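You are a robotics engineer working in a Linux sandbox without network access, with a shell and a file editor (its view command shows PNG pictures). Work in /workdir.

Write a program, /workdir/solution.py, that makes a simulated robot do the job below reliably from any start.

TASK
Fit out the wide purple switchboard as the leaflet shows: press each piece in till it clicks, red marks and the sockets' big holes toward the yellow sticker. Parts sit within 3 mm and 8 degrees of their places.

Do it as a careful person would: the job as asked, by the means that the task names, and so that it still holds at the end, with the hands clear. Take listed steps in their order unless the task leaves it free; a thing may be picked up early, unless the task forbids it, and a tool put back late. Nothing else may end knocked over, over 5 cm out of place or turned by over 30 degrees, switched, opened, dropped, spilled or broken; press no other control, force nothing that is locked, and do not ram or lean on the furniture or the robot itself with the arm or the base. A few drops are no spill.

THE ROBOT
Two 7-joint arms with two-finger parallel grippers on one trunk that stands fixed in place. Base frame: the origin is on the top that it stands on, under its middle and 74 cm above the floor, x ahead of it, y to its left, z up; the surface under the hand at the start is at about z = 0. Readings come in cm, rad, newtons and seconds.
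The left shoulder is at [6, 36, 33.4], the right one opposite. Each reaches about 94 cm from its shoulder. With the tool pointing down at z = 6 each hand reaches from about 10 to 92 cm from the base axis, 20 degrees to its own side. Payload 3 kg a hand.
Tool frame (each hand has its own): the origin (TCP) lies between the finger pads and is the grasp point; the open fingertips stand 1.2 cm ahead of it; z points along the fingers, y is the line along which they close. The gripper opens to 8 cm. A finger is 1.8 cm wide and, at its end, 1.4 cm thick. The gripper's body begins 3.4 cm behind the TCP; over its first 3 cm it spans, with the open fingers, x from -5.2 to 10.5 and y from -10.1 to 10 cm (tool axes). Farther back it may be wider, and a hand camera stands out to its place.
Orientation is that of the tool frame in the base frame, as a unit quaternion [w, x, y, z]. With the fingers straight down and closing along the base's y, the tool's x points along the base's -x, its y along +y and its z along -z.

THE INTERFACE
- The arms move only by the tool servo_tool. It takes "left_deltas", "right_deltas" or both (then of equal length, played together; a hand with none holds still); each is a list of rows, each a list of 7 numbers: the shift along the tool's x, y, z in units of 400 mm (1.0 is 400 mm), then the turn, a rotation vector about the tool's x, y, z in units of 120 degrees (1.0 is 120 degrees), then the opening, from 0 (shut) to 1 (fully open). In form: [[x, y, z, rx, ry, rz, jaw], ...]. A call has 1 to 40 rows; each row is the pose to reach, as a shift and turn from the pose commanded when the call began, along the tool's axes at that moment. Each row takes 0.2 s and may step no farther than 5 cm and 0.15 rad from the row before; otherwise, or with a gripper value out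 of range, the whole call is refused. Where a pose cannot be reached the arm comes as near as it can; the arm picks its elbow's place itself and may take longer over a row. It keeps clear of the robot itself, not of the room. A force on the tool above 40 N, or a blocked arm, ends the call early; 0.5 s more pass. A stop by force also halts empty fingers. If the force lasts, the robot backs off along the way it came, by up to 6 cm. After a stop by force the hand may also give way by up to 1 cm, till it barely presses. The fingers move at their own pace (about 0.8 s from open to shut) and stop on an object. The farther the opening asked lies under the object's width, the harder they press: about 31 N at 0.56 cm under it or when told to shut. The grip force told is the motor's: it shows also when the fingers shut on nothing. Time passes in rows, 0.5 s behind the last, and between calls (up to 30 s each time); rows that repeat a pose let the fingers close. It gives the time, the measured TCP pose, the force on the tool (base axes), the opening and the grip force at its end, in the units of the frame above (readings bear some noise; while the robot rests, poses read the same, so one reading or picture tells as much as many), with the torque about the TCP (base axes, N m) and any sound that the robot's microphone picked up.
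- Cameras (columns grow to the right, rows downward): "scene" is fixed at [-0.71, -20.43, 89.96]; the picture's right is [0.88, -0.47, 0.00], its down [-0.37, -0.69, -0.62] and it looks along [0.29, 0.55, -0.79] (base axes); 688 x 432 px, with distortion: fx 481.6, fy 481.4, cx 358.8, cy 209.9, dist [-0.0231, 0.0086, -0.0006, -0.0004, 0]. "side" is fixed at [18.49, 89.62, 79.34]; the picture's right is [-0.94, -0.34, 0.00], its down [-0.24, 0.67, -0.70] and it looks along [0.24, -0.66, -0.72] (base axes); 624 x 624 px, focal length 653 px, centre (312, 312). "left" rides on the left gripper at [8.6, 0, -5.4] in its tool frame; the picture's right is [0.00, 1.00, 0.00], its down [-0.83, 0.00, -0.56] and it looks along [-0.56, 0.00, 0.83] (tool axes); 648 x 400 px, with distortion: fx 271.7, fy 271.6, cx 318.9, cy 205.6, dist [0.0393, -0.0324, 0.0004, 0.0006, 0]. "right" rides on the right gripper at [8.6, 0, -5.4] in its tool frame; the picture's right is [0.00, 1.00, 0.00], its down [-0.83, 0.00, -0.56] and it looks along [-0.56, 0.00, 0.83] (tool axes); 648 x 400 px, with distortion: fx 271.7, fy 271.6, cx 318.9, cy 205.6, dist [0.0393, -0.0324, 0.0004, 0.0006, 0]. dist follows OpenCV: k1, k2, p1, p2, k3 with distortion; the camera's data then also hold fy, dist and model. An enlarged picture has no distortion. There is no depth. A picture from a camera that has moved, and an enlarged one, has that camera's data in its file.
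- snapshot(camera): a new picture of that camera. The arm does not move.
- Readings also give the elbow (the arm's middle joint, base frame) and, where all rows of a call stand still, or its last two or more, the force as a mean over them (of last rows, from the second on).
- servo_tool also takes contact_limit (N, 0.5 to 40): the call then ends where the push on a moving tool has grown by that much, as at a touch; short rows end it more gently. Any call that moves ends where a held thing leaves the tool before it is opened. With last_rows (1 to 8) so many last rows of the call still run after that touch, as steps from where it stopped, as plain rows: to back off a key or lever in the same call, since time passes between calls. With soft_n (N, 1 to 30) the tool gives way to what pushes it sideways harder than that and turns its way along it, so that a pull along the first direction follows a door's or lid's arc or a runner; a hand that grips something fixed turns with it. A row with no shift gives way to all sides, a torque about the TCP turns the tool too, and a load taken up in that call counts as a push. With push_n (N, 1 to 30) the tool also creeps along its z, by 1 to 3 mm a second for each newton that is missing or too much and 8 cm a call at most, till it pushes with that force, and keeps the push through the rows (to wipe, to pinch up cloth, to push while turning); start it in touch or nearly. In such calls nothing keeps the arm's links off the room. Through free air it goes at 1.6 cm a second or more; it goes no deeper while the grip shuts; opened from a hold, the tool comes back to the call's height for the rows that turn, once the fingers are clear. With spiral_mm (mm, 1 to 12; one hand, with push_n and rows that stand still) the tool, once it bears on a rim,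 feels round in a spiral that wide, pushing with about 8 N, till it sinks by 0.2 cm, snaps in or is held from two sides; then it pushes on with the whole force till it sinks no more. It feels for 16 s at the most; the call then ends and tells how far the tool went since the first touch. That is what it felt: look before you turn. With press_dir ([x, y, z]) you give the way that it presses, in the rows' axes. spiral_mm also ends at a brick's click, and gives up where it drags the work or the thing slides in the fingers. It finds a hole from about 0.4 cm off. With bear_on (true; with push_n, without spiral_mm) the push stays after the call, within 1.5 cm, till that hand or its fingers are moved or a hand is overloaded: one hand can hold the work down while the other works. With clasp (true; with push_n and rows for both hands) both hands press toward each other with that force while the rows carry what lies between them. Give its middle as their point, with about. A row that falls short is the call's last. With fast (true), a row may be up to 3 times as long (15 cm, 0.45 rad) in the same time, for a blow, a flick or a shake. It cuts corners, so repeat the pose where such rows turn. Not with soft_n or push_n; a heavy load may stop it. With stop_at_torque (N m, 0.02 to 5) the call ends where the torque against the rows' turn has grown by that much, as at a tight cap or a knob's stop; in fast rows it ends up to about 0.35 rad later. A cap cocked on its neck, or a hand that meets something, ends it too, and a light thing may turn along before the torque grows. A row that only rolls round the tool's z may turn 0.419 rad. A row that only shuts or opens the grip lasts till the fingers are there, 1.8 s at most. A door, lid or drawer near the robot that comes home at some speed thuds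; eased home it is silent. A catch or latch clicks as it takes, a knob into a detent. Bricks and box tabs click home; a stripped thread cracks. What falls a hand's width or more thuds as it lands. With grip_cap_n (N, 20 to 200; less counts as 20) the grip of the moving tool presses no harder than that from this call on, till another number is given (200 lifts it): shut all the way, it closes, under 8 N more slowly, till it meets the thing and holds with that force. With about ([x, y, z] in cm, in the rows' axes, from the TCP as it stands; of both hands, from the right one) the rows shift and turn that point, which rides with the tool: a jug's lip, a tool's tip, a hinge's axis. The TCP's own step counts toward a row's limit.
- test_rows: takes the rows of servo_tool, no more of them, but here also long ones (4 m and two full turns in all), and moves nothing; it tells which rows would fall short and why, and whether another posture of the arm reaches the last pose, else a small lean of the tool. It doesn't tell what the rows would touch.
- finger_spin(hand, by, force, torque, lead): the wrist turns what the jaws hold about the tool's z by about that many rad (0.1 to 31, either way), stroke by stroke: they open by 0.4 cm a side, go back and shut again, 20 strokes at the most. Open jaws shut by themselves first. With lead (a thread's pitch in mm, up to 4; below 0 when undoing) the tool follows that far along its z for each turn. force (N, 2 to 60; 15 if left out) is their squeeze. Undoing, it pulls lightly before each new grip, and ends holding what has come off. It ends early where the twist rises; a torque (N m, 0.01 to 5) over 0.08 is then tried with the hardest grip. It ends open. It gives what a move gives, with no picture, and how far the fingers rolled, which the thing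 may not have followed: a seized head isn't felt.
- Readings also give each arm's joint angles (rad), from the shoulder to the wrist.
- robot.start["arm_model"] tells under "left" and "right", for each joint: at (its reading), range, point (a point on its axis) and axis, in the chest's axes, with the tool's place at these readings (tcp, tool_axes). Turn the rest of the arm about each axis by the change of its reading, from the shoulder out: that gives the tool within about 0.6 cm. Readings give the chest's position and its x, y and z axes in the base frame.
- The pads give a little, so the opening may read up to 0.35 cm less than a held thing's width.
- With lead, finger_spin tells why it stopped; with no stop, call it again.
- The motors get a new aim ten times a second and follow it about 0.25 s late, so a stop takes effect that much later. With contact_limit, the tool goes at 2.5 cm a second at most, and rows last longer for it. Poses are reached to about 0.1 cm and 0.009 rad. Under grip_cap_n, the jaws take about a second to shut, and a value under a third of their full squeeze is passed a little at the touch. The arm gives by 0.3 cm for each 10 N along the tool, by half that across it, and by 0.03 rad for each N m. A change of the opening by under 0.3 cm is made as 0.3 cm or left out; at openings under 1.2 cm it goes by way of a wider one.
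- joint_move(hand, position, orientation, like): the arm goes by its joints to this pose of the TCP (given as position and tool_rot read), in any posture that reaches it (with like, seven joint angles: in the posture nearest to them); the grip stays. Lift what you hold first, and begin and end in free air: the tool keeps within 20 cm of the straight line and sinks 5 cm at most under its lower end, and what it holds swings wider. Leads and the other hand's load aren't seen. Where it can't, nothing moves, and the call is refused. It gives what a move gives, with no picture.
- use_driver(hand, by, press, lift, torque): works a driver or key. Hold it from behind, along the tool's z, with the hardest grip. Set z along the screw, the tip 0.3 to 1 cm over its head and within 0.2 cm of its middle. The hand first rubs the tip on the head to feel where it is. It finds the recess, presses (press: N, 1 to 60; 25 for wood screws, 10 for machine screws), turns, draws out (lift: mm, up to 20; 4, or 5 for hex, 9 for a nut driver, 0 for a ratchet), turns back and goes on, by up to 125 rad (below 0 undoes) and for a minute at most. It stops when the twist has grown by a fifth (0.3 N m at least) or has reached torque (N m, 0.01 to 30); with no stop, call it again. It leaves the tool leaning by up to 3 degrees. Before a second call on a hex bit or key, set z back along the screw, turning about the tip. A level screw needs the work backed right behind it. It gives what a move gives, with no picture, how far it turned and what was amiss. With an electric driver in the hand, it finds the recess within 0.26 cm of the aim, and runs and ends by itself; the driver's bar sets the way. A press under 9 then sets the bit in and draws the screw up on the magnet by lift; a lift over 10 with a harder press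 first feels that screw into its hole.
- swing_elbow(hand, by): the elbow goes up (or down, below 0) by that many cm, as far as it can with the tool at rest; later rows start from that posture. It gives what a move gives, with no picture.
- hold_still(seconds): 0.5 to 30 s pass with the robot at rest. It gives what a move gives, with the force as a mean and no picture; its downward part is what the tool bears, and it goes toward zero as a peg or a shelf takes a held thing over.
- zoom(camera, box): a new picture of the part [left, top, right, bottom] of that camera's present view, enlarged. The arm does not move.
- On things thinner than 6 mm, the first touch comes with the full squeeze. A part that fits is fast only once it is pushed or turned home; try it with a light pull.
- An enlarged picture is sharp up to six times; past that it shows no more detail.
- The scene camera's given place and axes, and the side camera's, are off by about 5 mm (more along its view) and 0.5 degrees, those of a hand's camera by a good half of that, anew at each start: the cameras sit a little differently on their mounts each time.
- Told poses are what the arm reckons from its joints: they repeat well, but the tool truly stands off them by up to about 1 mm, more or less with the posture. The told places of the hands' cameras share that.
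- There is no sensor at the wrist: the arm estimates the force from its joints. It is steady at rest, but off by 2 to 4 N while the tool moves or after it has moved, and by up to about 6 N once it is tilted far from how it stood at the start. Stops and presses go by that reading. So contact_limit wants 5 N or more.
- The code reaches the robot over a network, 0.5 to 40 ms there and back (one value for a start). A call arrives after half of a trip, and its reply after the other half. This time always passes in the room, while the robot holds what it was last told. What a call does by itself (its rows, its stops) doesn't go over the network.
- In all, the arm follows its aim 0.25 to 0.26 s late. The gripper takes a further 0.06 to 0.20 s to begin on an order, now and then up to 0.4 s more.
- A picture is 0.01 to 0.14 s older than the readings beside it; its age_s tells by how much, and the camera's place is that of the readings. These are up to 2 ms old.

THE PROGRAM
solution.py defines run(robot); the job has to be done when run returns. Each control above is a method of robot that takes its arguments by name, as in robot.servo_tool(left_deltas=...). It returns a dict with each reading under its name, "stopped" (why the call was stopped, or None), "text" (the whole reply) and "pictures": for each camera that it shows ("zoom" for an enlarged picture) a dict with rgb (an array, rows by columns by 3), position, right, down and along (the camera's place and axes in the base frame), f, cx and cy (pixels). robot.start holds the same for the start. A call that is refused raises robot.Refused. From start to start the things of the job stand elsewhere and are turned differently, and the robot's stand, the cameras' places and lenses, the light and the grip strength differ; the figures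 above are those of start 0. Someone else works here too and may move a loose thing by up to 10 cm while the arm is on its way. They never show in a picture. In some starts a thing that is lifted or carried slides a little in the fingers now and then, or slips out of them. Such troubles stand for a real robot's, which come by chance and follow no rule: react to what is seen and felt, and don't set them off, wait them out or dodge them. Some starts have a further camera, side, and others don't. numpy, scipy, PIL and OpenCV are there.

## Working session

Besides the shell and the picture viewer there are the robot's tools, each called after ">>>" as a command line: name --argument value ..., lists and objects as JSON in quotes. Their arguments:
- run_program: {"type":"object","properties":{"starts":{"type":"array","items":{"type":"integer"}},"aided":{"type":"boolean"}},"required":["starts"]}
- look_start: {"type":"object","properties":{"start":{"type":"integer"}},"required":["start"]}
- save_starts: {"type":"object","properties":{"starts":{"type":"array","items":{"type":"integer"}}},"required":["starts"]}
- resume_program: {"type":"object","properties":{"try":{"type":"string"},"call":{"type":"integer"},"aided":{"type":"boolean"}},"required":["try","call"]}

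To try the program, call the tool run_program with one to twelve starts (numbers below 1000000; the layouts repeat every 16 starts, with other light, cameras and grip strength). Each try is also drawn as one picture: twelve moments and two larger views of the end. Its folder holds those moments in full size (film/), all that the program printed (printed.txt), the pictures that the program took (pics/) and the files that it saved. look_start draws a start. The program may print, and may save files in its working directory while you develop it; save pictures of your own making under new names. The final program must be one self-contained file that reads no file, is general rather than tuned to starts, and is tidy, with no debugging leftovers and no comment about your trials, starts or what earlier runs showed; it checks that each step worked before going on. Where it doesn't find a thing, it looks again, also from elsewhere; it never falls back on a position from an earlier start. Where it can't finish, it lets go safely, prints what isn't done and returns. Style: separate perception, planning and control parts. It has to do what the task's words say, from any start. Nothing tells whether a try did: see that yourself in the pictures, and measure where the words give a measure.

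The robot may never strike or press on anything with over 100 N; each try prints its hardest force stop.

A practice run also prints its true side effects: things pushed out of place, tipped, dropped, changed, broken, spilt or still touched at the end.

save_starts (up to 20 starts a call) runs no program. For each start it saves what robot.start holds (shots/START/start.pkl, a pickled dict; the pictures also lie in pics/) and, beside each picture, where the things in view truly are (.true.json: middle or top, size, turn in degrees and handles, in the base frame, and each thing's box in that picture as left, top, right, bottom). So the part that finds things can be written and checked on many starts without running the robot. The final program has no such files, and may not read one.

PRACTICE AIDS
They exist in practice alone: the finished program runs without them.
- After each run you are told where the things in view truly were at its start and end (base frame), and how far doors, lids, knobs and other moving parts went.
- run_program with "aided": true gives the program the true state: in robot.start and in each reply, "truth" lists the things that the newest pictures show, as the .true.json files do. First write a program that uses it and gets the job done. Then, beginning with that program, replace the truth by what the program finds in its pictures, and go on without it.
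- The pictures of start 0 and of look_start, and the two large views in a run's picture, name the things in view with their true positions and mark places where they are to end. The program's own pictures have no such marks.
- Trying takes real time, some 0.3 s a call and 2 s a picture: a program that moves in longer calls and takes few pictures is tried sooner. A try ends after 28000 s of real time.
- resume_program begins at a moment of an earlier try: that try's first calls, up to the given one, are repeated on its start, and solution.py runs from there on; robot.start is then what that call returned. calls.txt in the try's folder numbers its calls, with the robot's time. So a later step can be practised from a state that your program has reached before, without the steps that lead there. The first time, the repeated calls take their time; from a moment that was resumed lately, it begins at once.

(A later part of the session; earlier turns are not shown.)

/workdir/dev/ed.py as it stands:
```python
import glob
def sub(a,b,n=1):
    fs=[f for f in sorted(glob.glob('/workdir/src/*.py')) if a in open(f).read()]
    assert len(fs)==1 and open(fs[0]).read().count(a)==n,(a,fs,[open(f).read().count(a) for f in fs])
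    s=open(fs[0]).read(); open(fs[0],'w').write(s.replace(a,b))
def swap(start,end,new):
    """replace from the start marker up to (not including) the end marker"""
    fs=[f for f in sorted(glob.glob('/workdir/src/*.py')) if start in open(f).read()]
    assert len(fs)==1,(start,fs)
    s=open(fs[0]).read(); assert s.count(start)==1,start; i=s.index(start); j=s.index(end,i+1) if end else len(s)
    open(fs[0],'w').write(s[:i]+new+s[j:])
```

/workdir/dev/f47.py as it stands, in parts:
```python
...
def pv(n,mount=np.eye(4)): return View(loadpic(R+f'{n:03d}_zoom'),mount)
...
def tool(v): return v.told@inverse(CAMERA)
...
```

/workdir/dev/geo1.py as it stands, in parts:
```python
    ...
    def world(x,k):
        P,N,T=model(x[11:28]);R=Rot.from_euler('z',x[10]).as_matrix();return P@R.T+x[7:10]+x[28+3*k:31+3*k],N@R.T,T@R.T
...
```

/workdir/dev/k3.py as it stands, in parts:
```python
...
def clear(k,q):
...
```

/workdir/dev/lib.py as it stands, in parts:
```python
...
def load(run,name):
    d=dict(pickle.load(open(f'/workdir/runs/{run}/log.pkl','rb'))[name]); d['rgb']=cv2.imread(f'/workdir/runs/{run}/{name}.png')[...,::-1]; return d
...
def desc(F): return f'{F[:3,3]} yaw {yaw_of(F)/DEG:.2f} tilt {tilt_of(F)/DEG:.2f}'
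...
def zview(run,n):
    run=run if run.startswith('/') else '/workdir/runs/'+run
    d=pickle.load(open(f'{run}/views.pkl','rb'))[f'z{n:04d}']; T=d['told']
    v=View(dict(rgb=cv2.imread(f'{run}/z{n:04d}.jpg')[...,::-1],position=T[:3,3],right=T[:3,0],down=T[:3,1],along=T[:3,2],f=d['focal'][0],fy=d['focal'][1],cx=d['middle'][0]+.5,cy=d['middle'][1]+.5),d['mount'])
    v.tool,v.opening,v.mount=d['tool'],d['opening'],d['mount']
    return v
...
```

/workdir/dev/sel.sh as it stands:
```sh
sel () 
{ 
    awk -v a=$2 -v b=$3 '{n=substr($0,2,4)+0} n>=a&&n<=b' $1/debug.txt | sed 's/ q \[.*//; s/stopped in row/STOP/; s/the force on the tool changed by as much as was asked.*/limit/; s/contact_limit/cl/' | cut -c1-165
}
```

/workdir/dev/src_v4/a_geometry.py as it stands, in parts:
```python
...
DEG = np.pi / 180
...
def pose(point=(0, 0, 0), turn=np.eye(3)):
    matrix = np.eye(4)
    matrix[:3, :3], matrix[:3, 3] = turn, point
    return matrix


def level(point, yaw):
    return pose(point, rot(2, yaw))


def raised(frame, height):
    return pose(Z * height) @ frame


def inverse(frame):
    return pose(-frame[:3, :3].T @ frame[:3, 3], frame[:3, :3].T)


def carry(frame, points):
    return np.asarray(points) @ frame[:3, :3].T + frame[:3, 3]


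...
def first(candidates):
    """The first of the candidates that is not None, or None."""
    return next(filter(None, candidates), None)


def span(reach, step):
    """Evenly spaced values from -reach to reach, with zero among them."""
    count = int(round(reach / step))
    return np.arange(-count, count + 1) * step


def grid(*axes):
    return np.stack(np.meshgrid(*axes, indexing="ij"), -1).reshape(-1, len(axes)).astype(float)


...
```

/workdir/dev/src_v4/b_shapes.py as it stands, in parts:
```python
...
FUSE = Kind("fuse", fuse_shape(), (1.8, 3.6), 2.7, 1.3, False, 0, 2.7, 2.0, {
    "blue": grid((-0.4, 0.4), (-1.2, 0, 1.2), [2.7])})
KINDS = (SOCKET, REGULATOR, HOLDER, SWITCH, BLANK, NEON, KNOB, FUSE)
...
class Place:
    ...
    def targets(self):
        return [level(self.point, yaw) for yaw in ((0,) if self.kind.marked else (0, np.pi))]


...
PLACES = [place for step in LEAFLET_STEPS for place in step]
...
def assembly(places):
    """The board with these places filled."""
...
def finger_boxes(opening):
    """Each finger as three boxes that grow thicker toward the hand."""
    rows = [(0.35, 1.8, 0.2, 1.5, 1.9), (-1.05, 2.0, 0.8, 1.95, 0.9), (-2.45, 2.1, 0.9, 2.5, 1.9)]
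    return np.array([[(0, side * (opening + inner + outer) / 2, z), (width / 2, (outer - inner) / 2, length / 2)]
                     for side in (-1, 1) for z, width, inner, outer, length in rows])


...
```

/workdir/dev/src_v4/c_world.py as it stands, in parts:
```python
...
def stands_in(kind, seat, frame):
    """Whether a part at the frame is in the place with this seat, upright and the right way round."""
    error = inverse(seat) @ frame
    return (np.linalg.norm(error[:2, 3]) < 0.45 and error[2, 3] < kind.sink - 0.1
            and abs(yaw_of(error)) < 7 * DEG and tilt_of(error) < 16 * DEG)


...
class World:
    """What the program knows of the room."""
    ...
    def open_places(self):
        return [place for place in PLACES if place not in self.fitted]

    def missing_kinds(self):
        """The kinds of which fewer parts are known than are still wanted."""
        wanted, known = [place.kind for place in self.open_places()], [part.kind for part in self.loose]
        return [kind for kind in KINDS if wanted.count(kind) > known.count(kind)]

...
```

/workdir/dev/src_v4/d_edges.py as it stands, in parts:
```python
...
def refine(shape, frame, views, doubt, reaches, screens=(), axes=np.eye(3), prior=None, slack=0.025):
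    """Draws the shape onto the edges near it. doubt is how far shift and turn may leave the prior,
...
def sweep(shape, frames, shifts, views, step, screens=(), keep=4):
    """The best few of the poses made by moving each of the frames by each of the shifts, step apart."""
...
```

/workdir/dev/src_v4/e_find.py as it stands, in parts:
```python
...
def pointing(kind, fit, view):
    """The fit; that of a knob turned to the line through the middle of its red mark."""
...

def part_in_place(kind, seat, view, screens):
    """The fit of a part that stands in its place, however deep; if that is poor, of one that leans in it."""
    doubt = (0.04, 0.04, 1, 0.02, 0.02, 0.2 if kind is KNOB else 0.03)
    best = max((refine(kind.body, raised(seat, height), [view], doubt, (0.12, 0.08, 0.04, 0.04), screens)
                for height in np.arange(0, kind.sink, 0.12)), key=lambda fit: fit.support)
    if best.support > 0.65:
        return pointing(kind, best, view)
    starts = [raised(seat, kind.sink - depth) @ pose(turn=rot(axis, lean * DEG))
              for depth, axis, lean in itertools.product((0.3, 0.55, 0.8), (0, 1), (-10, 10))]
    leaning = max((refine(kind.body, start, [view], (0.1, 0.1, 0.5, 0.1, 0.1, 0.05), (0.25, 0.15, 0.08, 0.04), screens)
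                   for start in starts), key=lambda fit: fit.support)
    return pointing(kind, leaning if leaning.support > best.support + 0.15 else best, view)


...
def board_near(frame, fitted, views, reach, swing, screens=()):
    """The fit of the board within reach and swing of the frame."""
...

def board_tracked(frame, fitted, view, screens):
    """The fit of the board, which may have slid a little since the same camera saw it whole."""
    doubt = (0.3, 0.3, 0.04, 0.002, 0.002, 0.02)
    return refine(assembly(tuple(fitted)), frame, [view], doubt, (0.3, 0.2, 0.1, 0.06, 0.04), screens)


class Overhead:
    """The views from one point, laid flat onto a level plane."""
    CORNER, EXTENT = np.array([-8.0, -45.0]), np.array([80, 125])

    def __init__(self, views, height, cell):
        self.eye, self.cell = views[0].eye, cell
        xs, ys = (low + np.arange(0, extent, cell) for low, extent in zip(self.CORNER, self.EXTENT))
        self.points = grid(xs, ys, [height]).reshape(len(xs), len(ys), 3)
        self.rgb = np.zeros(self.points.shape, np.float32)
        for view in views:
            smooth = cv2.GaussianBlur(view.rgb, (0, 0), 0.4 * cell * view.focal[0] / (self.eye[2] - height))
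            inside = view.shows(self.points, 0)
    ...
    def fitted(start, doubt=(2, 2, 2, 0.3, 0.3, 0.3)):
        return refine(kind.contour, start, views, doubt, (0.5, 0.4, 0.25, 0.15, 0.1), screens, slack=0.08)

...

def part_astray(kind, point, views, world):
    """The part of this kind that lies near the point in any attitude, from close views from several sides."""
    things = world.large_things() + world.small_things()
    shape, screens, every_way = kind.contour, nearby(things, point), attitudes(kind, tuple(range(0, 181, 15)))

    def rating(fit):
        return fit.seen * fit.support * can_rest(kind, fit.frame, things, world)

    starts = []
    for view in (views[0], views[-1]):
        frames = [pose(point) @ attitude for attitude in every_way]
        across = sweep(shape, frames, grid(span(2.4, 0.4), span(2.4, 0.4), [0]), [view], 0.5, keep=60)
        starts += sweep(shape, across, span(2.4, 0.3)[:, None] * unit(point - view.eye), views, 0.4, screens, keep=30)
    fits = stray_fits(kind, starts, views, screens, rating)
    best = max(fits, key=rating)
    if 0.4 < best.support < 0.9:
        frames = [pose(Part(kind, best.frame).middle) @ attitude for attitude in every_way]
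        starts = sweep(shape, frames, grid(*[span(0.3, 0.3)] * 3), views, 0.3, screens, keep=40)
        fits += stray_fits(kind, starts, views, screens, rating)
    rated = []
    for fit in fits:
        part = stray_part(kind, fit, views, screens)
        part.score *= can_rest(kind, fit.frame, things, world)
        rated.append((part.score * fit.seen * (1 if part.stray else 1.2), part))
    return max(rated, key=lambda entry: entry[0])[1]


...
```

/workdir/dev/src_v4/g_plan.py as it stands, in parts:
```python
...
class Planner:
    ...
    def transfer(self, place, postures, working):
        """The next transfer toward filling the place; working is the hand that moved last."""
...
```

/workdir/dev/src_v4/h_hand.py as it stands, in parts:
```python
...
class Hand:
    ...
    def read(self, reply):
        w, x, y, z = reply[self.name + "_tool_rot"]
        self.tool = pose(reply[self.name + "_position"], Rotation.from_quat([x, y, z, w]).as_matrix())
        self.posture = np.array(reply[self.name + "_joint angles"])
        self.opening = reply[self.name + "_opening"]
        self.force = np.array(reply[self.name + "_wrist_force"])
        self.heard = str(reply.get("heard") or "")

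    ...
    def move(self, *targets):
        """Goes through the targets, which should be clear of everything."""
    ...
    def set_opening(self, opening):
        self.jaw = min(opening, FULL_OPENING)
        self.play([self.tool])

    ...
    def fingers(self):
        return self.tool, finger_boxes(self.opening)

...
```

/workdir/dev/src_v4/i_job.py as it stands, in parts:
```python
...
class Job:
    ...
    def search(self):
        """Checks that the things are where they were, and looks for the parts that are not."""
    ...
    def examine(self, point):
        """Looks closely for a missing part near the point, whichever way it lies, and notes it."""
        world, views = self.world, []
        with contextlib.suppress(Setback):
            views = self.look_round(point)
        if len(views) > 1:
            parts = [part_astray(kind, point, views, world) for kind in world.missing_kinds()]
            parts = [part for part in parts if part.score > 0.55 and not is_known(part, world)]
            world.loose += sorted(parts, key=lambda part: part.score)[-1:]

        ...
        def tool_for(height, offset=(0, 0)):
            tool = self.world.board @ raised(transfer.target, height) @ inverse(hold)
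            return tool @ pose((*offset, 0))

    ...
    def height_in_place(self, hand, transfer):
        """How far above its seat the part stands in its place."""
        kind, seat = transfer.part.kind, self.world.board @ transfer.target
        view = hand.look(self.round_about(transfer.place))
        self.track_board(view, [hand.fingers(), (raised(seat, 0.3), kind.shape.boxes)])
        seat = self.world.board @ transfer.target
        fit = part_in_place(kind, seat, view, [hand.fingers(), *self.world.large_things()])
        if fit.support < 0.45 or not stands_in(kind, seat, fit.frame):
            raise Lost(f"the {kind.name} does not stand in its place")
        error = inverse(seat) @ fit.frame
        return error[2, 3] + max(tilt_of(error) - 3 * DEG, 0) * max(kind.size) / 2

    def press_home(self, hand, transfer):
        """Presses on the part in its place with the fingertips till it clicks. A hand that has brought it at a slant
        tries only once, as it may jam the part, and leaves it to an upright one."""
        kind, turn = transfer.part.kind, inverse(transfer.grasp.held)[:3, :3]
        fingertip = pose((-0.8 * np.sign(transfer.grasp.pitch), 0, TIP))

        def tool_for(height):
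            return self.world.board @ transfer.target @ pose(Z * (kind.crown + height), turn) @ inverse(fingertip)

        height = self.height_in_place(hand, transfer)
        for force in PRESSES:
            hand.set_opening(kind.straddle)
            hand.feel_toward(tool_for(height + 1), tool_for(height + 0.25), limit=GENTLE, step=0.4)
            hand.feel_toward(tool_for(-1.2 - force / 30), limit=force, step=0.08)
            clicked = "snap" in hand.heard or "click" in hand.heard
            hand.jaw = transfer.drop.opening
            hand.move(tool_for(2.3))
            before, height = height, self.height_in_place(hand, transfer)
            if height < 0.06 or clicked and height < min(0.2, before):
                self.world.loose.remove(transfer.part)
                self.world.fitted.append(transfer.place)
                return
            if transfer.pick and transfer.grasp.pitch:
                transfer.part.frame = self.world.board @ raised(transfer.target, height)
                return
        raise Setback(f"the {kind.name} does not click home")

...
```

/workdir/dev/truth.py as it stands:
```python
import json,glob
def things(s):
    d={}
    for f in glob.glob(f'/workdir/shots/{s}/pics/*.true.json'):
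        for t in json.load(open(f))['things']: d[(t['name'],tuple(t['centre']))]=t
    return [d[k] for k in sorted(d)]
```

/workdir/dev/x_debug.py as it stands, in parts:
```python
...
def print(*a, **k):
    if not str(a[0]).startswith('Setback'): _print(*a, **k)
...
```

```bash
cd /workdir/runs; . ../dev/sel.sh; sel 041_start68 462 478 | grep -v "zoom" | cut -c1-175; echo; grep -h -A3 "height_in_place fuse 0\.[2-9]" 0{39,41,42,45}*/debug.txt | grep "contact_limit': 28" | sed 's/ q \[.*//; s/stopped in row/STOP/; s/the force on the tool changed by as much as was asked.*/limit/; s/contact_limit/cl/; s/.*servo//' | cut -c1-130 | head -40
```

```text
[ 462 t 853.4 r  895] part_in_hand [34.74 20.62 11.18] y90.2 t0.3 sup 0.86 n 42 (0.0s)
[ 462 t 853.4 r  895] sight_held hold [-0.16 -0.    2.61] moved [-0.16 -0.    0.13] turn [-0.01 -0.17 -0.03] (0.1s)
[ 462 t 853.4 r  896] board_near [31.89  9.62  4.82] y-89.8 t0.2 sup 0.97 n 340 (0.2s)
[ 463 t 855.8 r  899]       servo r 8 {'cl': 12} [34.9  20.17 10.96] F [-0.4 -1.8  0.7] o 3.53  
[ 464 t 858.1 r  902]       servo r 9 {'cl': 12} [34.88 20.22  8.48] F [-0.1 -1.2 -0.6] o 3.53  
[ 465 t 858.1 r  903] part_in_hand [34.87 20.46  5.72] y90.3 t0.6 sup 0.94 n 46 (0.0s)
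[ 465 t 858.1 r  903] sight_held hold [-0.14 -0.01  2.59] moved [ 0.03 -0.01 -0.03] turn [-0.01 -1.   -0.13] (0.1s)
[ 465 t 858.1 r  903] board_tracked [31.95  9.63  4.81] y-89.7 t0.2 sup 0.94 n 133 (0.0s)
[ 466 t 862.0 r  910]       servo r 15 {'cl': 7} [34.9  20.31  7.12] F [-1.2 -0.2  1.7] o 3.53 STOP 15 (right hand): limit
[ 467 t 863.7 r  913]       servo r 6 {'cl': 14} [34.91 20.31  7.07] F [-3.2 -2.3  7.3] o 3.53  
[ 468 t 865.1 r  914]       servo r 1  [34.91 20.31  7.05] F [-1.9  0.5  0.3] o 4.22  
[ 469 t 866.0 r  915]       servo r 2  [34.94 20.28  8.46] F [ 0.4  2.1 -0.9] o 4.22  
[ 470 t 866.0 r  915] board_tracked [31.93  9.63  4.8 ] y-89.8 t0.2 sup 0.96 n 125 (0.0s)
[ 470 t 866.0 r  915] part_in_place [34.89 20.48  4.3 ] y90.4 t1.7 sup 1.00 n 41 (0.1s)
[ 470 t 866.0 r  915] height_in_place fuse 0.488 (0.1s)
[ 471 t 867.3 r  917]       servo r 1  [35.06 20.34  8.68] F [-0.2  1.3  3.8] o 0.0  
[ 472 t 868.6 r  919]       servo r 4 {'cl': 12} [34.85 20.45  8.59] F [ 2.  -1.3  3.2] o 0.0  
[ 473 t 873.6 r  927]       servo r 37 {'cl': 28} [34.81 20.43  7.96] F [-0.1  0.3  4.3] o 0.0 STOP 22 (right hand): limit
[ 474 t 875.0 r  928]       servo r 2  [34.81 20.48 10.1 ] F [-2.3  0.5  0.4] o 4.22  
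[ 475 t 875.0 r  929] board_tracked [32.01  9.64  4.8 ] y-87.5 t0.2 sup 0.40 n 56 (0.0s)
[ 475 t 875.0 r  929] !!!!!! SETBACK the switchboard is not where it was
[ 476 t 876.4 r  930]       servo r 4  [34.81 20.15 14.11] F [-2.3 -0.2  0.9] o 4.22  
[ 477 t 878.5 r  931]       joint r 0  [56.55 -5.29 52.76] F [-2.3  1.7 -0.5] o 4.22  
[ 478 t 880.2 r  932]       joint r 0  [ 46.23 -42.24  71.97] F [ 0.5 -0.1  1. ] o 4.22  

 r 36 {'cl': 28} [35.19 22.39  7.96] F [0.6 2.4 1.1] o 0.0 STOP 27 (right hand): limit
 l 37 {'cl': 28} [33.64 21.21  8.13] F [-0.1 -2.7  3.7] o 0.0 STOP 22 (left hand): limit
 r 36 {'cl': 28} [39.59 25.35  7.94] F [-0.8 -1.   3.2] o 0.0 STOP 29 (right hand): limit
 r 37 {'cl': 28} [41.97 37.15  8.15] F [ 0.1 -0.5  3.8] o 0.0 STOP 32 (right hand): limit
 r 37 {'cl': 28} [36.88 19.98  7.98] F [-0.4 -1.2  2.3] o 0.0 STOP 27 (right hand): limit
 l 37 {'cl': 28} [39.96 46.15  7.98] F [ 0.2 -1.1  3.9] o 0.0 STOP 23 (left hand): limit
 r 37 {'cl': 28} [39.52 23.88  8.66] F [-0.2  1.   1.5] o 0.0 STOP 25 (right hand): limit
 r 36 {'cl': 28} [39.47 24.01  8.  ] F [-0.4 -0.8  1.8] o 0.0 STOP 27 (right hand): limit
 r 37 {'cl': 28} [34.54 20.12  8.63] F [-0.5 -0.8  1.2] o 0.0 STOP 19 (right hand): limit
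 r 37 {'cl': 28} [34.63 20.41  7.95] F [-2.8 -0.9  2. ] o 0.0 STOP 26 (right hand): limit
 r 37 {'cl': 28} [39.8  30.58  8.  ] F [-0.9  0.6  2.8] o 0.0 STOP 29 (right hand): limit
 r 38 {'cl': 28} [41.14 35.7   7.96] F [-1.8 -1.3  0.9] o 0.0 STOP 32 (right hand): limit
 l 37 {'cl': 28} [38.03 24.25  7.98] F [-2.1  2.8  0.5] o 0.0 STOP 22 (left hand): limit
 r 37 {'cl': 28} [35.88 22.33  7.95] F [0.4 0.9 0.2] o 0.0 STOP 29 (right hand): limit
 r 37 {'cl': 28} [34.96 20.3   7.97] F [-1.1 -0.9  3.3] o 0.0 STOP 26 (right hand): limit
 r 38 {'cl': 28} [39.58 23.72  8.65] F [1.1 0.4 1.4] o 0.0 STOP 25 (right hand): limit
 r 35 {'cl': 28} [39.48 24.13  8.03] F [0.2 0.3 2.7] o 0.0 STOP 27 (right hand): limit
 r 37 {'cl': 28} [34.81 20.43  7.96] F [-0.1  0.3  4.3] o 0.0 STOP 22 (right hand): limit
 r 37 {'cl': 28} [34.85 20.47  7.97] F [ 1.3 -1.6  1.7] o 0.0 STOP 28 (right hand): limit
 l 36 {'cl': 28} [39.98 45.94  7.97] F [0.4 1.3 3.4] o 0.0 STOP 26 (left hand): limit
 l 37 {'cl': 28} [38.86 23.74  7.97] F [-3.4  0.8  8.1] o 0.0 STOP 26 (left hand): limit
 l 37 {'cl': 28} [43.78 21.89  7.91] F [-1.1 -1.1  4. ] o 0.0 STOP 24 (left hand): limit
 r 37 {'cl': 28} [39.86 35.39  7.94] F [-1.1 -1.5  3.3] o 0.0 STOP 31 (right hand): limit
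 r 37 {'cl': 28} [42.05 18.73  8.17] F [-1.9 -0.1 -0.2] o 0.0 STOP 28 (right hand): limit
 l 36 {'cl': 28} [33.07 21.29  8.17] F [ 3.4 -1.   2.3] o 0.0 STOP 22 (left hand): limit
 r 37 {'cl': 28} [39.7  25.36  7.95] F [0.6 0.3 2.3] o 0.0 STOP 29 (right hand): limit
 r 37 {'cl': 28} [41.48 37.08  8.59] F [ 0.2 -1.3  2.6] o 0.0 STOP 28 (right hand): limit
 l 35 {'cl': 28} [41.42 36.68  7.94] F [-1.6  0.1  3. ] o 0.0 STOP 22 (left hand): limit
 r 37 {'cl': 28} [35.74 19.75  7.95] F [ 0.5 -0.9  1.1] o 0.0 STOP 27 (right hand): limit
 r 38 {'cl': 28} [39.14 23.81  8.65] F [-1.7 -1.3  2.2] o 0.0 STOP 25 (right hand): limit
 r 36 {'cl': 28} [39.15 24.1   7.98] F [-1.2 -1.6  2.4] o 0.0 STOP 26 (right hand): limit
 r 37 {'cl': 28} [35.61 22.3   7.97] F [-2.6  0.4  1.7] o 0.0 STOP 27 (right hand): limit
 l 36 {'cl': 28} [34.91 20.92  8.11] F [ 0.8 -1.   3.1] o 0.0 STOP 22 (left hand): limit
```

```bash
cd /workdir/runs; cat > ../dev/sh2.py <<'E'
import glob,re,numpy as np,collections
rows=[]
for f in sorted(glob.glob('/workdir/runs/0[2-4]*/debug.txt')):
    press=None;before=None
    for line in open(f):
        if re.search(r"contact_limit': (28|33|37)\}",line): press=line
        m=re.search(r'height_in_place (.*) (\S+) \(',line)
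        if m:
            if press: rows.append((m[1],float(m[2]),before,'snap' in press or 'click' in press,f.split('/')[3],line[1:5],re.search(r"limit': (\d+)",press)[1]))
            before=float(m[2]);press=None
h=np.array([r[1] for r in rows]);c=np.array([r[3] for r in rows])
print('clicked',c.sum(),np.percentile(h[c],[0,1,50,95,99,100]).round(3)); print('not',(~c).sum())
for r in rows:
    if r[3] and r[1]>.07 or not r[3]: print(r)
E
python3 ../dev/sh2.py | cut -c1-110 | head -70; sed -n 308,336p ../src/g_plan.py
```

```text
clicked 963 [-0.097 -0.05   0.004  0.029  0.036  0.053]
not 23
('socket', 0.135, 0.14, False, '023_start6', '  72', '28')
('fuse holder', 0.624, 0.866, False, '027_start4', ' 132', '28')
('fuse', 0.43, 0.528, False, '028_start0', ' 402', '28')
('fuse', 0.433, 0.43, False, '028_start0', ' 407', '33')
('fuse', 0.432, 0.433, False, '028_start0', ' 412', '37')
('socket', 0.137, 0.136, False, '028_start6', '  79', '28')
('regulator', 0.14, 0.14, False, '029_start10', '  83', '28')
('fuse holder', 0.559, 0.772, False, '029_start13', ' 263', '28')
('fuse holder', 0.448, 0.869, False, '031_start45', ' 132', '28')
('regulator', 0.032, 2.117, False, '036_start23', ' 268', '28')
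('fuse holder', 0.398, 0.865, False, '039_start61', ' 131', '28')
('socket', 0.147, 0.15, False, '039_start64', '  61', '28')
('fuse', 0.418, 0.522, False, '039_start67', ' 385', '28')
('fuse', 0.438, 0.418, False, '039_start67', ' 390', '33')
('fuse', 0.431, 0.438, False, '039_start67', ' 395', '37')
('fuse', 0.503, 0.534, False, '039_start68', ' 393', '28')
('fuse', 0.441, 0.503, False, '039_start68', ' 398', '33')
('fuse', 0.422, 0.441, False, '039_start68', ' 403', '37')
('fuse', 0.426, 0.557, False, '041_start67', ' 388', '28')
('fuse', -0.019, -0.038, False, '041_start68', ' 513', '28')
('fuse holder', 0.584, 0.852, False, '042_start77', ' 137', '28')
('fuse', 0.424, 0.552, False, '042_start80', ' 463', '28')
('fuse', 0.483, 0.511, False, '042_start83', ' 420', '28')
    def __init__(self, start, world):
        self.chains = {name: Chain(start, name) for name in OTHER}
        self.world = world
        self.failures = []    # pairs of a hand and a pose at which it had a setback
        self.pressed = []     # places in which a stray part was pressed as it stood

    def idle_posture(self, name, point=None):
        """Where the arm waits while the other works at the point: its shoulder's housings turned aside."""
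        chain = self.chains[name]
        if point is None or np.linalg.norm((point - chain.shoulder)[:2]) > 30:
            point = WORK_MIDDLE
        return chain.folded_up(np.clip(np.arctan2(*(point - chain.shoulder)[1::-1]), -2, 2))

    def fixed_things(self):
        return [(np.eye(4), FIXTURES[1:4])] + [(pose(chain.shoulder), FOOT) for chain in self.chains.values()]

    def room(self, name, idle, without=()):
        return Room(self.chains, name, idle, self.world, without)

    def viewpoint(self, point, postures):
        """The hand that best looks straight down from the point, its posture, and that of the other arm."""
        found = []
        for name, yaw in itertools.product(OTHER, np.arange(4) * np.pi / 2):
            idle = self.idle_posture(OTHER[name], point)
            room, turn = self.room(name, idle), downward(yaw, CAMERA_SLANT)
            tool = pose(point - turn @ CAMERA[:3, 3], turn)
            posture, cost = room.best_posture([tool], postures[name])
            if cost < np.inf and room.hand_gap(tool, bulk_of(FULL_OPENING)) > 2.5:
                found.append((cost + 2 * abs(np.sin(yaw)), name, posture, idle))
```

```bash
cd /workdir/dev; export OMP_NUM_THREADS=1; python3 - <<'E'
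from ed import *
sub('''            hand.jaw = transfer.drop.opening
            hand.move(tool_for(2.3))
''','''            hand.move(tool_for(2.3))
            hand.set_opening(transfer.drop.opening)
''')
swap('def board_tracked(','class Overhead:','''def board_tracked(frame, fitted, view, screens):
    """The fit of the board, which may have slid since the same camera saw it whole."""
    shape = assembly(tuple(fitted))

    def fitted_from(start):
        return refine(shape, start, [view], (0.3, 0.3, 0.04, 0.002, 0.002, 0.02), (0.3, 0.2, 0.1, 0.06, 0.04), screens)

    fit = fitted_from(frame)
    if fit.support > 0.7:
        return fit
    frames = [frame @ level((0, 0, 0), yaw) for yaw in span(5 * DEG, DEG)]
    starts = sweep(shape, frames, grid(span(1.8, 0.2), span(1.8, 0.2), [0]), [view], 0.2, screens, keep=3)
    slid = max(map(fitted_from, starts), key=lambda other: other.seen)
    return slid if slid.support > max(0.7, fit.support + 0.15) else fit


''')
sub('def part_in_place(kind, seat, view, screens):','def part_in_place(kind, seat, views, screens):')
sub('best = max((refine(kind.body, raised(seat, height), [view], doubt,','best = max((refine(kind.body, raised(seat, height), views, doubt,')
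sub('''        return pointing(kind, best, view)
''','''        return pointing(kind, best, views[0])
''')
sub('leaning = max((refine(kind.body, start, [view],','leaning = max((refine(kind.body, start, views,')
sub('best.support + 0.15 else best, view)','best.support + 0.15 else best, views[0])')
sub('part_in_place(kind, seat, view, [hand.fingers()','part_in_place(kind, seat, [view], [hand.fingers()')
sub('''def part_astray(kind, point, views, world):''','''def part_inserted(kind, point, views, world):
    """The part that stands in an open place of its kind near the point, or None if the views do not show one."""
    places = [place for place in world.open_places()
              if place.kind is kind and np.linalg.norm((carry(world.board, place.point) - point)[:2]) < 3]
    for place in places:
        board = board_near(world.board, world.fitted, views, 1, 2 * DEG).frame
        screens = [(board, assembly(tuple(world.fitted)).boxes)]
        part = stray_part(kind, part_in_place(kind, board @ pose(place.point), views, screens), views, screens)
        if part.score > 0.7:
            return replace(part, frame=world.board @ inverse(board) @ part.frame)
    return None


def part_astray(kind, point, views, world):''')
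sub('''            parts = [part_astray(kind, point, views, world) for kind in world.missing_kinds()]
''','''            inserted = first(part_inserted(kind, point, views, world) for kind in world.missing_kinds())
            parts = [inserted] if inserted else [part_astray(kind, point, views, world) for kind in world.missing_kinds()]
''')
E
cat > f47c.py <<'E'
exec(open('f47.py').read().split("if __name__")[0])
v=pv(421,mount); board=board_near(level((31.6,9.5,5),-np.pi/2),fitted,[pv(413,mount)],1.5,2*DEG).frame
v=pv(426,mount); seat=board@place.targets()[0]; t=time.time()
fit=board_tracked(board,fitted,v,[(tool(v),finger_boxes(4.2)),(raised(seat,.3),FUSE.shape.boxes)]); print(desc(fit.frame),fit.support,fit.seen,time.time()-t)
seat=fit.frame@place.targets()[0]; f=part_in_place(FUSE,seat,[v],[(tool(v),finger_boxes(4.2)),(fit.frame,assembly(tuple(fitted)).boxes)]); print('height',desc(inverse(seat)@f.frame),f.support)
vs=[pv(n,mount) for n in (449,451,453)]
_sp=stray_part
def stray_part(*a):
    p=_sp(*a); print('    cand score %.2f sup %.2f'%(p.score,p.outline),end=' '); return p
for pl in (PLACES[-1],PLACES[10],PLACES[0],PLACES[4]):
    w=World(); w.fitted=[p for p in PLACES if p is not pl]; w.board=level((32.162,9.586,5),-92.66*DEG)
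    p=part_inserted(pl.kind,carry(w.board,pl.point)+(1,1,1),vs,w); print(pl.kind.name,p and (desc(inverse(w.board@pose(pl.point))@p.frame),[stands_in(pl.kind,w.board@t,p.frame) for t in pl.targets()]))
E
python3 f47c.py; cd ../runs; grep -l part_astray 0{39,41,42,45}*/debug.txt | while read f; do grep -H part_astray $f | awk '{ if (match($0,/near \[[^]]*\]/)) { s=substr($0,RSTART+6,RLENGTH-7); split(s,a," "); if (a[3]>4) print } }' | cut -c1-175; done | head -30
```

```text
[ 0.096 -0.324 -0.76 ]
[32.377  9.763  4.774] yaw -92.65 tilt 0.15 0.9386983164503605 148.31433399915696 0.7757959365844727
height [-0.009  0.023 -0.004] yaw 0.80 tilt 0.45 0.9285714285714286
    cand score 0.96 sup 0.96 fuse ('[-0.005  0.024 -0.002] yaw 0.43 tilt 0.63', [np.True_, np.False_])
    cand score 0.24 sup 0.79 neon indicator None
    cand score 0.83 sup 0.83 socket ('[-0.034  0.008  0.014] yaw 0.60 tilt 2.23', [np.True_])
    cand score 0.22 sup 0.76 switch None
039_start62/debug.txt:[ 301 t 564.1 r  817] part_astray switch near [35.68  9.02  6.  ] views 4: [33.3   9.09  7.47] y79.8 t162.5 score 0.28 sup 0.35 (9.6s)
039_start62/debug.txt:[ 310 t 583.0 r  846] part_astray switch near [32.96  1.11  5.95] views 4: [33.24 -1.13  6.82] y14.8 t176.3 score 0.38 sup 0.51 (16.3s)
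039_start62/debug.txt:[ 326 t 638.5 r  931] part_astray switch near [41.58 -4.09  6.11] views 4: [43.86 -1.73  5.79] y-28.8 t85.6 score 0.47 sup 0.59 (18.7s)
039_start62/debug.txt:[ 351 t 712.2 r 1016] part_astray switch near [27.07  7.94  5.93] views 4: [26.44  6.15  6.7 ] y-134.4 t176.0 score 0.37 sup 0.66 (15.5s)
039_start62/debug.txt:[ 360 t 735.9 r 1036] part_astray switch near [33.14  8.98  5.94] views 4: [33.87  9.2   6.8 ] y-59.4 t176.8 score 0.08 sup 0.31 (8.6s)
039_start62/debug.txt:[ 379 t 779.5 r 1084] part_astray switch near [35.38 13.62  6.  ] views 4: [35.67 14.28  7.21] y100.4 t163.3 score 0.28 sup 0.35 (9.0s)
039_start62/debug.txt:[ 387 t 795.5 r 1107] part_astray switch near [27.45 14.9   5.93] views 4: [26.9  13.27  6.73] y-99.8 t173.5 score 0.37 sup 0.61 (15.5s)
039_start62/debug.txt:[ 412 t 871.8 r 1181] part_astray switch near [33.12 14.74  5.98] views 4: [33.75 15.95  7.75] y16.2 t175.7 score 0.26 sup 0.33 (9.1s)
039_start62/debug.txt:[ 428 t 914.7 r 1234] part_astray switch near [26.57 11.4   5.85] views 4: [26.64  9.77  6.82] y-151.8 t176.0 score 0.48 sup 0.63 (14.8s)
039_start62/debug.txt:[ 437 t 937.6 r 1252] part_astray switch near [35.67  6.16  6.06] views 4: [33.8   5.99  6.93] y91.6 t171.1 score 0.29 sup 0.36 (8.7s)
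039_start62/debug.txt:[ 451 t 973.7 r 1299] part_astray switch near [33.96 19.32  5.83] views 4: [34.34 20.48  6.48] y-105.6 t171.6 score 0.09 sup 0.49 (14.5s)
039_start67/debug.txt:[ 418 t 766.2 r  919] part_astray fuse near [39.69 23.96  5.87] views 4: [39.54 23.92  4.51] y-90.0 t2.1 score 0.98 sup 1.00 (7.4s)
039_start68/debug.txt:[ 425 t 764.8 r  923] part_astray fuse near [34.48 20.45  5.94] views 3: [34.49 20.51  4.2 ] y90.8 t3.1 score 1.00 sup 1.00 (7.0s)
041_start68/debug.txt:[ 259 t 480.8 r  562] part_astray switch near [27.98 10.55  5.9 ] views 4: [27.73  9.49  3.79] y-89.8 t1.8 score 1.00 sup 1.00 (8.7s)
041_start68/debug.txt:[ 438 t 810.7 r  856] part_astray knob near [34.9   0.33  6.01] views 4: [34.77  0.44  5.51] y-89.4 t1.3 score 0.98 sup 0.98 (2.7s)
041_start68/debug.txt:[ 500 t 923.6 r 1013] part_astray fuse near [33.65 20.67  5.89] views 4: [33.68 20.33  4.01] y-87.9 t3.3 score 0.98 sup 1.00 (7.6s)
041_start78/debug.txt:[ 409 t 760.2 r  714] part_astray fuse near [21.63 10.7   5.79] views 4: [19.94  8.21  0.02] y155.5 t0.9 score 0.53 sup 0.86 (13.3s)
041_start78/debug.txt:[ 427 t 811.5 r  774] part_astray fuse near [22.49  8.81  6.04] views 4: [19.93  8.18  0.01] y155.5 t0.6 score 0.42 sup 0.83 (12.5s)
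041_start78/debug.txt:[ 513 t1053.4 r 1103] part_astray fuse near [22.66  9.32  6.08] views 4: [19.97  8.19  0.01] y155.5 t0.6 score 0.43 sup 0.81 (13.0s)
042_start76/debug.txt:[ 318 t 603.0 r  754] part_astray switch near [35.57 10.51  6.06] views 4: [33.74  8.12  6.89] y-34.2 t175.7 score 0.24 sup 0.35 (8.9s)
042_start76/debug.txt:[ 328 t 625.7 r  780] part_astray switch near [36.07 17.14  5.93] views 4: [34.67 15.14  7.97] y-118.0 t163.1 score 0.25 sup 0.32 (9.0s)
042_start76/debug.txt:[ 369 t 743.3 r  989] part_astray switch near [27.74 13.2   5.91] views 4: [27.01 12.14  8.06] y-20.7 t159.5 score 0.30 sup 0.37 (18.4s)
042_start76/debug.txt:[ 378 t 769.9 r 1019] part_astray switch near [27.49  9.71  5.89] views 4: [27.23 12.35  3.43] y86.8 t14.6 score 0.00 sup 1.00 (10.3s)
042_start76/debug.txt:[ 392 t 814.5 r 1093] part_astray switch near [35.09 20.96  5.84] views 3: [34.96 22.32  6.82] y115.6 t177.4 score 0.38 sup 0.48 (20.8s)
042_start76/debug.txt:[ 401 t 843.8 r 1129] part_astray switch near [32.32  2.12  5.89] views 4: [33.67  0.8   6.82] y68.6 t175.4 score 0.35 sup 0.45 (14.9s)
042_start76/debug.txt:[ 416 t 892.0 r 1195] part_astray switch near [32.83  9.22  5.93] views 4: [35.69  9.29  6.87] y131.3 t172.3 score 0.03 sup 0.20 (9.0s)
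042_start76/debug.txt:[ 439 t 954.1 r 1278] part_astray switch near [35.14 14.95  6.1 ] views 4: [33.54 16.54  7.05] y-103.8 t170.7 score 0.16 sup 0.30 (9.6s)
042_start76/debug.txt:[ 447 t 970.5 r 1299] part_astray switch near [29.78 11.82  5.8 ] views 4: [27.26 11.99  3.55] y-93.4 t1.1 score 0.00 sup 1.00 (8.4s)
042_start76/debug.txt:[ 460 t1010.0 r 1361] part_astray switch near [32.41 28.58  6.08] views 3: [33.22 24.59  8.51] y30.1 t95.8 score 0.38 sup 0.48 (13.9s)
042_start76/debug.txt:[ 470 t1033.5 r 1388] part_astray switch near [29.47 17.85  6.04] views 4: [27.51 14.94  3.34] y-93.4 t21.7 score 0.00 sup 0.93 (8.0s)
```

```bash
cd /workdir/dev; export OMP_NUM_THREADS=1; cat > f47d.py <<'E'
exec(open('lib.py').read())
_sp=stray_part; C=[]
def stray_part(*a):
    p=_sp(*a); C.append('%.2f/%.2f'%(p.score,p.outline)); return p
for f in sorted(glob.glob('/workdir/runs/0[2-4]*/debug.txt')):
    run=f.split('/')[3]; fitted=[];board=None;place=None
    try: V=pickle.load(open(f'/workdir/runs/{run}/views.pkl','rb'))
    except Exception: continue
    for line in open(f):
        m=re.search(r'=========== (.*?) (\(.*?\))',line)
        if m:
            c=[p for p in PLACES if np.allclose(p.point,eval(m[2]),atol=.3) and p.kind.name==m[1]]; place=c[0] if c else None
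        m=re.search(r'height_in_place (.*) (\S+) \(',line)
        if m and float(m[2])<.06 and place and place not in fitted: fitted.append(place)
        m=re.search(r'(?:board_tracked|board_near) \[(.*?)\] y(\S+) t\S+ sup (\S+)',line)
        if m and float(m[3])>.7: board=level((*np.array(m[1].split(),float)[:2],5),float(m[2])*DEG)
        m=re.search(r'part_astray (.*) near \[(.*?)\] views (\d): (.*) score (\S+)',line)
        if m and board is not None:
            kind=[k for k in KINDS if k.name==m[1]][0]; pt=np.array(m[2].split(),float); n=int(line[1:5])
            w=World(); w.board=board; w.fitted=list(fitted)
            ids=[int(k[1:]) for k in sorted(V) if int(k[1:])<=n][-int(m[3]):]
            if not any(p.kind is kind and np.linalg.norm((carry(board,p.point)-pt)[:2])<3 for p in w.open_places()): continue
            C.clear(); t=time.time(); p=part_inserted(kind,pt,[zview(run,i) for i in ids],w)
            print(run,n,kind.name,'| old',m[4],m[5],'| new',C,p and desc(p.frame),p and any(stands_in(kind,board@t_,p.frame) for q in w.open_places() for t_ in q.targets() if q.kind is kind))
E
python3 f47d.py 2>&1 | sed -E 's/ +/ /g' | cut -c1-190
```

```text
028_start0 435 fuse | old [42.18 36.87 4.51] y86.5 t3.1 0.96 | new ['0.96/0.96'] [42.062 36.835 4.55 ] yaw -93.48 tilt 0.33 True
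029_start1 133 socket | old [35.01 13.63 4.96] y-82.6 t1.0 1.00 | new ['0.12/0.39'] None None
029_start10 487 blank | old [30.14 13.04 4.87] y-86.8 t1.6 0.99 | new ['0.00/0.11'] None None
Traceback (most recent call last):
 File "/workdir/dev/f47d.py", line 12, in <module>
 c=[p for p in PLACES if np.allclose(p.point,eval(m[2]),atol=.3) and p.kind.name==m[1]]; place=c[0] if c else None
 ~~~~^^^^^^
 File "<string>", line 1
 (0.0s)
 ^
SyntaxError: invalid decimal literal
```

```bash
cd /workdir/dev; export OMP_NUM_THREADS=1; sed -i "s/m=re.search(r'=========== (.\*?) (\\\\(.\*?\\\\))',line)/m=re.search(r'=========== ([a-z ]*?) (\\\\(.*?\\\\))',line)/" f47d.py; grep -n "=======" f47d.py; python3 f47d.py 2>&1 | sed -E 's/ +/ /g' | cut -c1-190
```

```text
10:        m=re.search(r'=========== ([a-z ]*?) (\(.*?\))',line)
028_start0 435 fuse | old [42.18 36.87 4.51] y86.5 t3.1 0.96 | new ['0.96/0.96'] [42.062 36.835 4.55 ] yaw -93.48 tilt 0.33 True
029_start1 133 socket | old [35.01 13.63 4.96] y-82.6 t1.0 1.00 | new ['0.12/0.39'] None None
029_start10 487 blank | old [30.14 13.04 4.87] y-86.8 t1.6 0.99 | new ['0.00/0.11'] None None
029_start11 74 socket | old [40.51 5.76 3.93] y-95.4 t1.0 1.00 | new ['0.75/0.75'] [40.576 5.915 3.943] yaw -95.37 tilt 1.14 True
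029_start11 142 fuse holder | old [41.57 18.34 4.53] y-94.5 t6.4 0.96 | new ['0.67/0.67'] None None
029_start11 603 knob | old [40.15 -1.59 5.47] y-96.4 t8.4 0.97 | new ['0.70/0.70'] None None
029_start11 649 fuse | old [40.91 19.14 7.03] y-120.8 t150.7 0.14 | new ['0.12/0.40'] None None
029_start11 663 fuse | old [40.56 17.81 7.12] y58.1 t170.9 0.10 | new ['0.11/0.37'] None None
029_start13 225 regulator | old [33.71 1.46 4.33] y-88.0 t10.0 1.00 | new ['0.88/0.88'] [33.574 1.223 4.233] yaw -88.01 tilt 10.17 True
029_start13 376 switch | old [26.48 6.8 4.46] y-90.0 t16.4 1.00 | new ['0.91/0.91'] [26.302 6.529 4.494] yaw -90.18 tilt 16.37 False
029_start13 440 switch | old [26.32 6.8 4.47] y-89.5 t16.8 0.99 | new ['0.89/0.89'] [26.142 6.527 4.539] yaw -89.72 tilt 16.95 False
029_start13 500 switch | old [28.04 5.33 4.93] y4.7 t0.1 1.00 | new ['0.11/0.26', '0.00/0.19'] None None
029_start3 196 regulator | old [39.53 4.1 4.22] y-89.5 t29.9 0.99 | new ['0.97/0.97'] [39.634 3.91 4.269] yaw -89.54 tilt 29.78 False
029_start3 253 regulator | old [37.6 3.92 4.95] y-87.9 t0.3 1.00 | new ['0.11/0.37'] None None
029_start3 309 regulator | old [38.85 4.15 2.7 ] y-89.5 t0.6 1.00 | new ['0.77/0.77'] [38.966 3.998 2.732] yaw -89.57 tilt 0.66 True
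029_start8 225 switch | old [31.25 20.21 3.84] y-89.5 t1.4 1.00 | new ['0.81/0.81'] [31.358 20.208 3.811] yaw -89.35 tilt 0.95 True
029_start8 470 switch | old [31.32 20.04 3.73] y-89.8 t6.3 0.60 | new ['0.00/0.07'] None None
029_start8 592 switch | old [31.39 16.55 3.76] y-89.4 t3.9 0.92 | new ['0.00/0.09'] None None
029_start8 607 switch | old [35.47 5.34 7.56] y51.9 t102.7 0.41 | new ['0.01/0.12'] None None
029_start8 952 switch | old [35.41 5.05 6.72] y-10.1 t112.9 0.45 | new ['0.01/0.14'] None None
029_start8 1017 switch | old [31.81 9.35 3.76] y-89.2 t4.1 0.85 | new ['0.01/0.13'] None None
029_start8 1182 switch | old [35.89 5.48 6.41] y70.3 t94.4 0.53 | new ['0.03/0.17'] None None
029_start8 1191 switch | old [31.78 9.14 3.77] y-89.3 t9.4 0.58 | new ['0.02/0.15'] None None
029_start8 2152 switch | old [31.76 9.24 3.76] y-89.2 t6.6 0.90 | new ['0.02/0.15'] None None
035_start10 507 knob | old [39.57 15.53 5.51] y-92.1 t0.3 0.96 | new ['0.87/0.87'] [39.529 15.566 5.512] yaw -92.30 tilt 0.37 True
035_start13 119 regulator | old [34.39 1.38 4.34] y-87.9 t29.5 0.98 | new ['0.79/0.79'] [34.272 1.111 4.266] yaw -88.00 tilt 30.28 False
035_start13 176 regulator | old [33.33 1.55 5.08] y-87.7 t0.3 0.99 | new ['0.88/0.88'] [33.189 1.278 5.027] yaw -87.74 tilt 0.95 False
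035_start13 229 regulator | old [34.11 1.25 5.13] y-84.5 t30.7 0.94 | new ['0.09/0.29'] None None
035_start13 361 fuse holder | old [33.03 21.35 4.87] y-88.2 t10.8 0.98 | new ['0.90/0.90'] [32.884 20.937 4.958] yaw -88.19 tilt 10.81 False
035_start8 225 switch | old [31.11 20.28 4.45] y-90.0 t13.6 1.00 | new ['0.85/0.85'] [31.139 20.401 4.415] yaw -89.86 tilt 13.73 True
036_start1 108 socket | old [33.36 14.35 4.96] y-80.8 t0.2 1.00 | new ['0.00/0.08'] None None
036_start20 53 socket | old [34.38 14.6 3.84] y-90.0 t2.3 1.00 | new ['0.84/0.84'] [34.359 14.661 3.918] yaw -89.86 tilt 2.44 True
036_start23 165 regulator | old [36.93 4.21 4.27] y-90.8 t29.7 1.00 | new ['0.96/0.96'] [36.991 4.149 4.286] yaw -91.15 tilt 29.65 False
036_start23 256 regulator | old [37.72 4.22 4.36] y-90.8 t11.5 1.00 | new ['0.91/0.91'] [37.776 4.145 4.401] yaw -90.99 tilt 11.22 True
036_start8 689 fuse | old [38.52 24.43 8.54] y-8.4 t169.3 0.26 | new ['0.11/0.38'] None None
039_start67 418 fuse | old [39.54 23.92 4.51] y-90.0 t2.1 0.98 | new ['0.93/0.93'] [39.617 23.973 4.569] yaw -89.92 tilt 0.52 True
039_start68 425 fuse | old [34.49 20.51 4.2 ] y90.8 t3.1 1.00 | new ['0.93/0.93'] [34.477 20.333 4.527] yaw -89.26 tilt 0.58 True
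041_start68 259 switch | old [27.73 9.49 3.79] y-89.8 t1.8 1.00 | new ['0.88/0.88'] [27.798 9.47 3.771] yaw -89.91 tilt 1.13 True
041_start68 438 knob | old [34.77 0.44 5.51] y-89.4 t1.3 0.98 | new ['0.82/0.82'] [34.911 0.432 5.515] yaw -88.64 tilt 1.12 True
041_start68 500 fuse | old [33.68 20.33 4.01] y-87.9 t3.3 0.98 | new ['0.85/0.85'] [33.681 20.415 4.039] yaw -88.00 tilt 0.78 True
042_start80 131 fuse holder | old [41.77 37.1 5.01] y128.7 t1.3 0.96 | new ['0.00/0.07'] None None
045_start69 210 fuse | old [39.88 30.73 7.27] y17.4 t165.0 0.14 | new ['0.01/0.19'] None None
045_start69 298 fuse | old [39.93 29.96 7.32] y-163.5 t166.4 0.12 | new ['0.00/0.16'] None None
045_start69 372 fuse | old [39.47 30.8 7.47] y-33.4 t166.4 0.10 | new ['0.01/0.18'] None None
045_start69 458 fuse | old [39.34 30.61 6.9 ] y143.1 t166.2 0.09 | new ['0.01/0.19'] None None
045_start69 553 fuse | old [39.47 30.81 7.47] y-34.0 t166.8 0.11 | new ['0.01/0.18'] None None
045_start75 100 fuse | old [42.24 18.45 6.91] y114.8 t164.9 0.22 | new ['0.29/0.58'] None None
045_start75 170 fuse | old [41.56 18.08 3.61] y-93.8 t2.1 0.26 | new ['0.45/0.57'] None None
045_start75 232 fuse | old [41.6 18.04 3.61] y-93.4 t4.3 0.32 | new ['0.38/0.50'] None None
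045_start75 296 fuse | old [42.43 18. 6.92] y84.4 t160.3 0.34 | new ['0.45/0.58'] None None
045_start75 369 fuse | old [41.71 18.05 3.66] y85.7 t1.3 0.38 | new ['0.38/0.49'] None None
045_start75 431 fuse | old [41.72 18.07 3.67] y-94.2 t1.3 0.41 | new ['0.18/0.37'] None None
```

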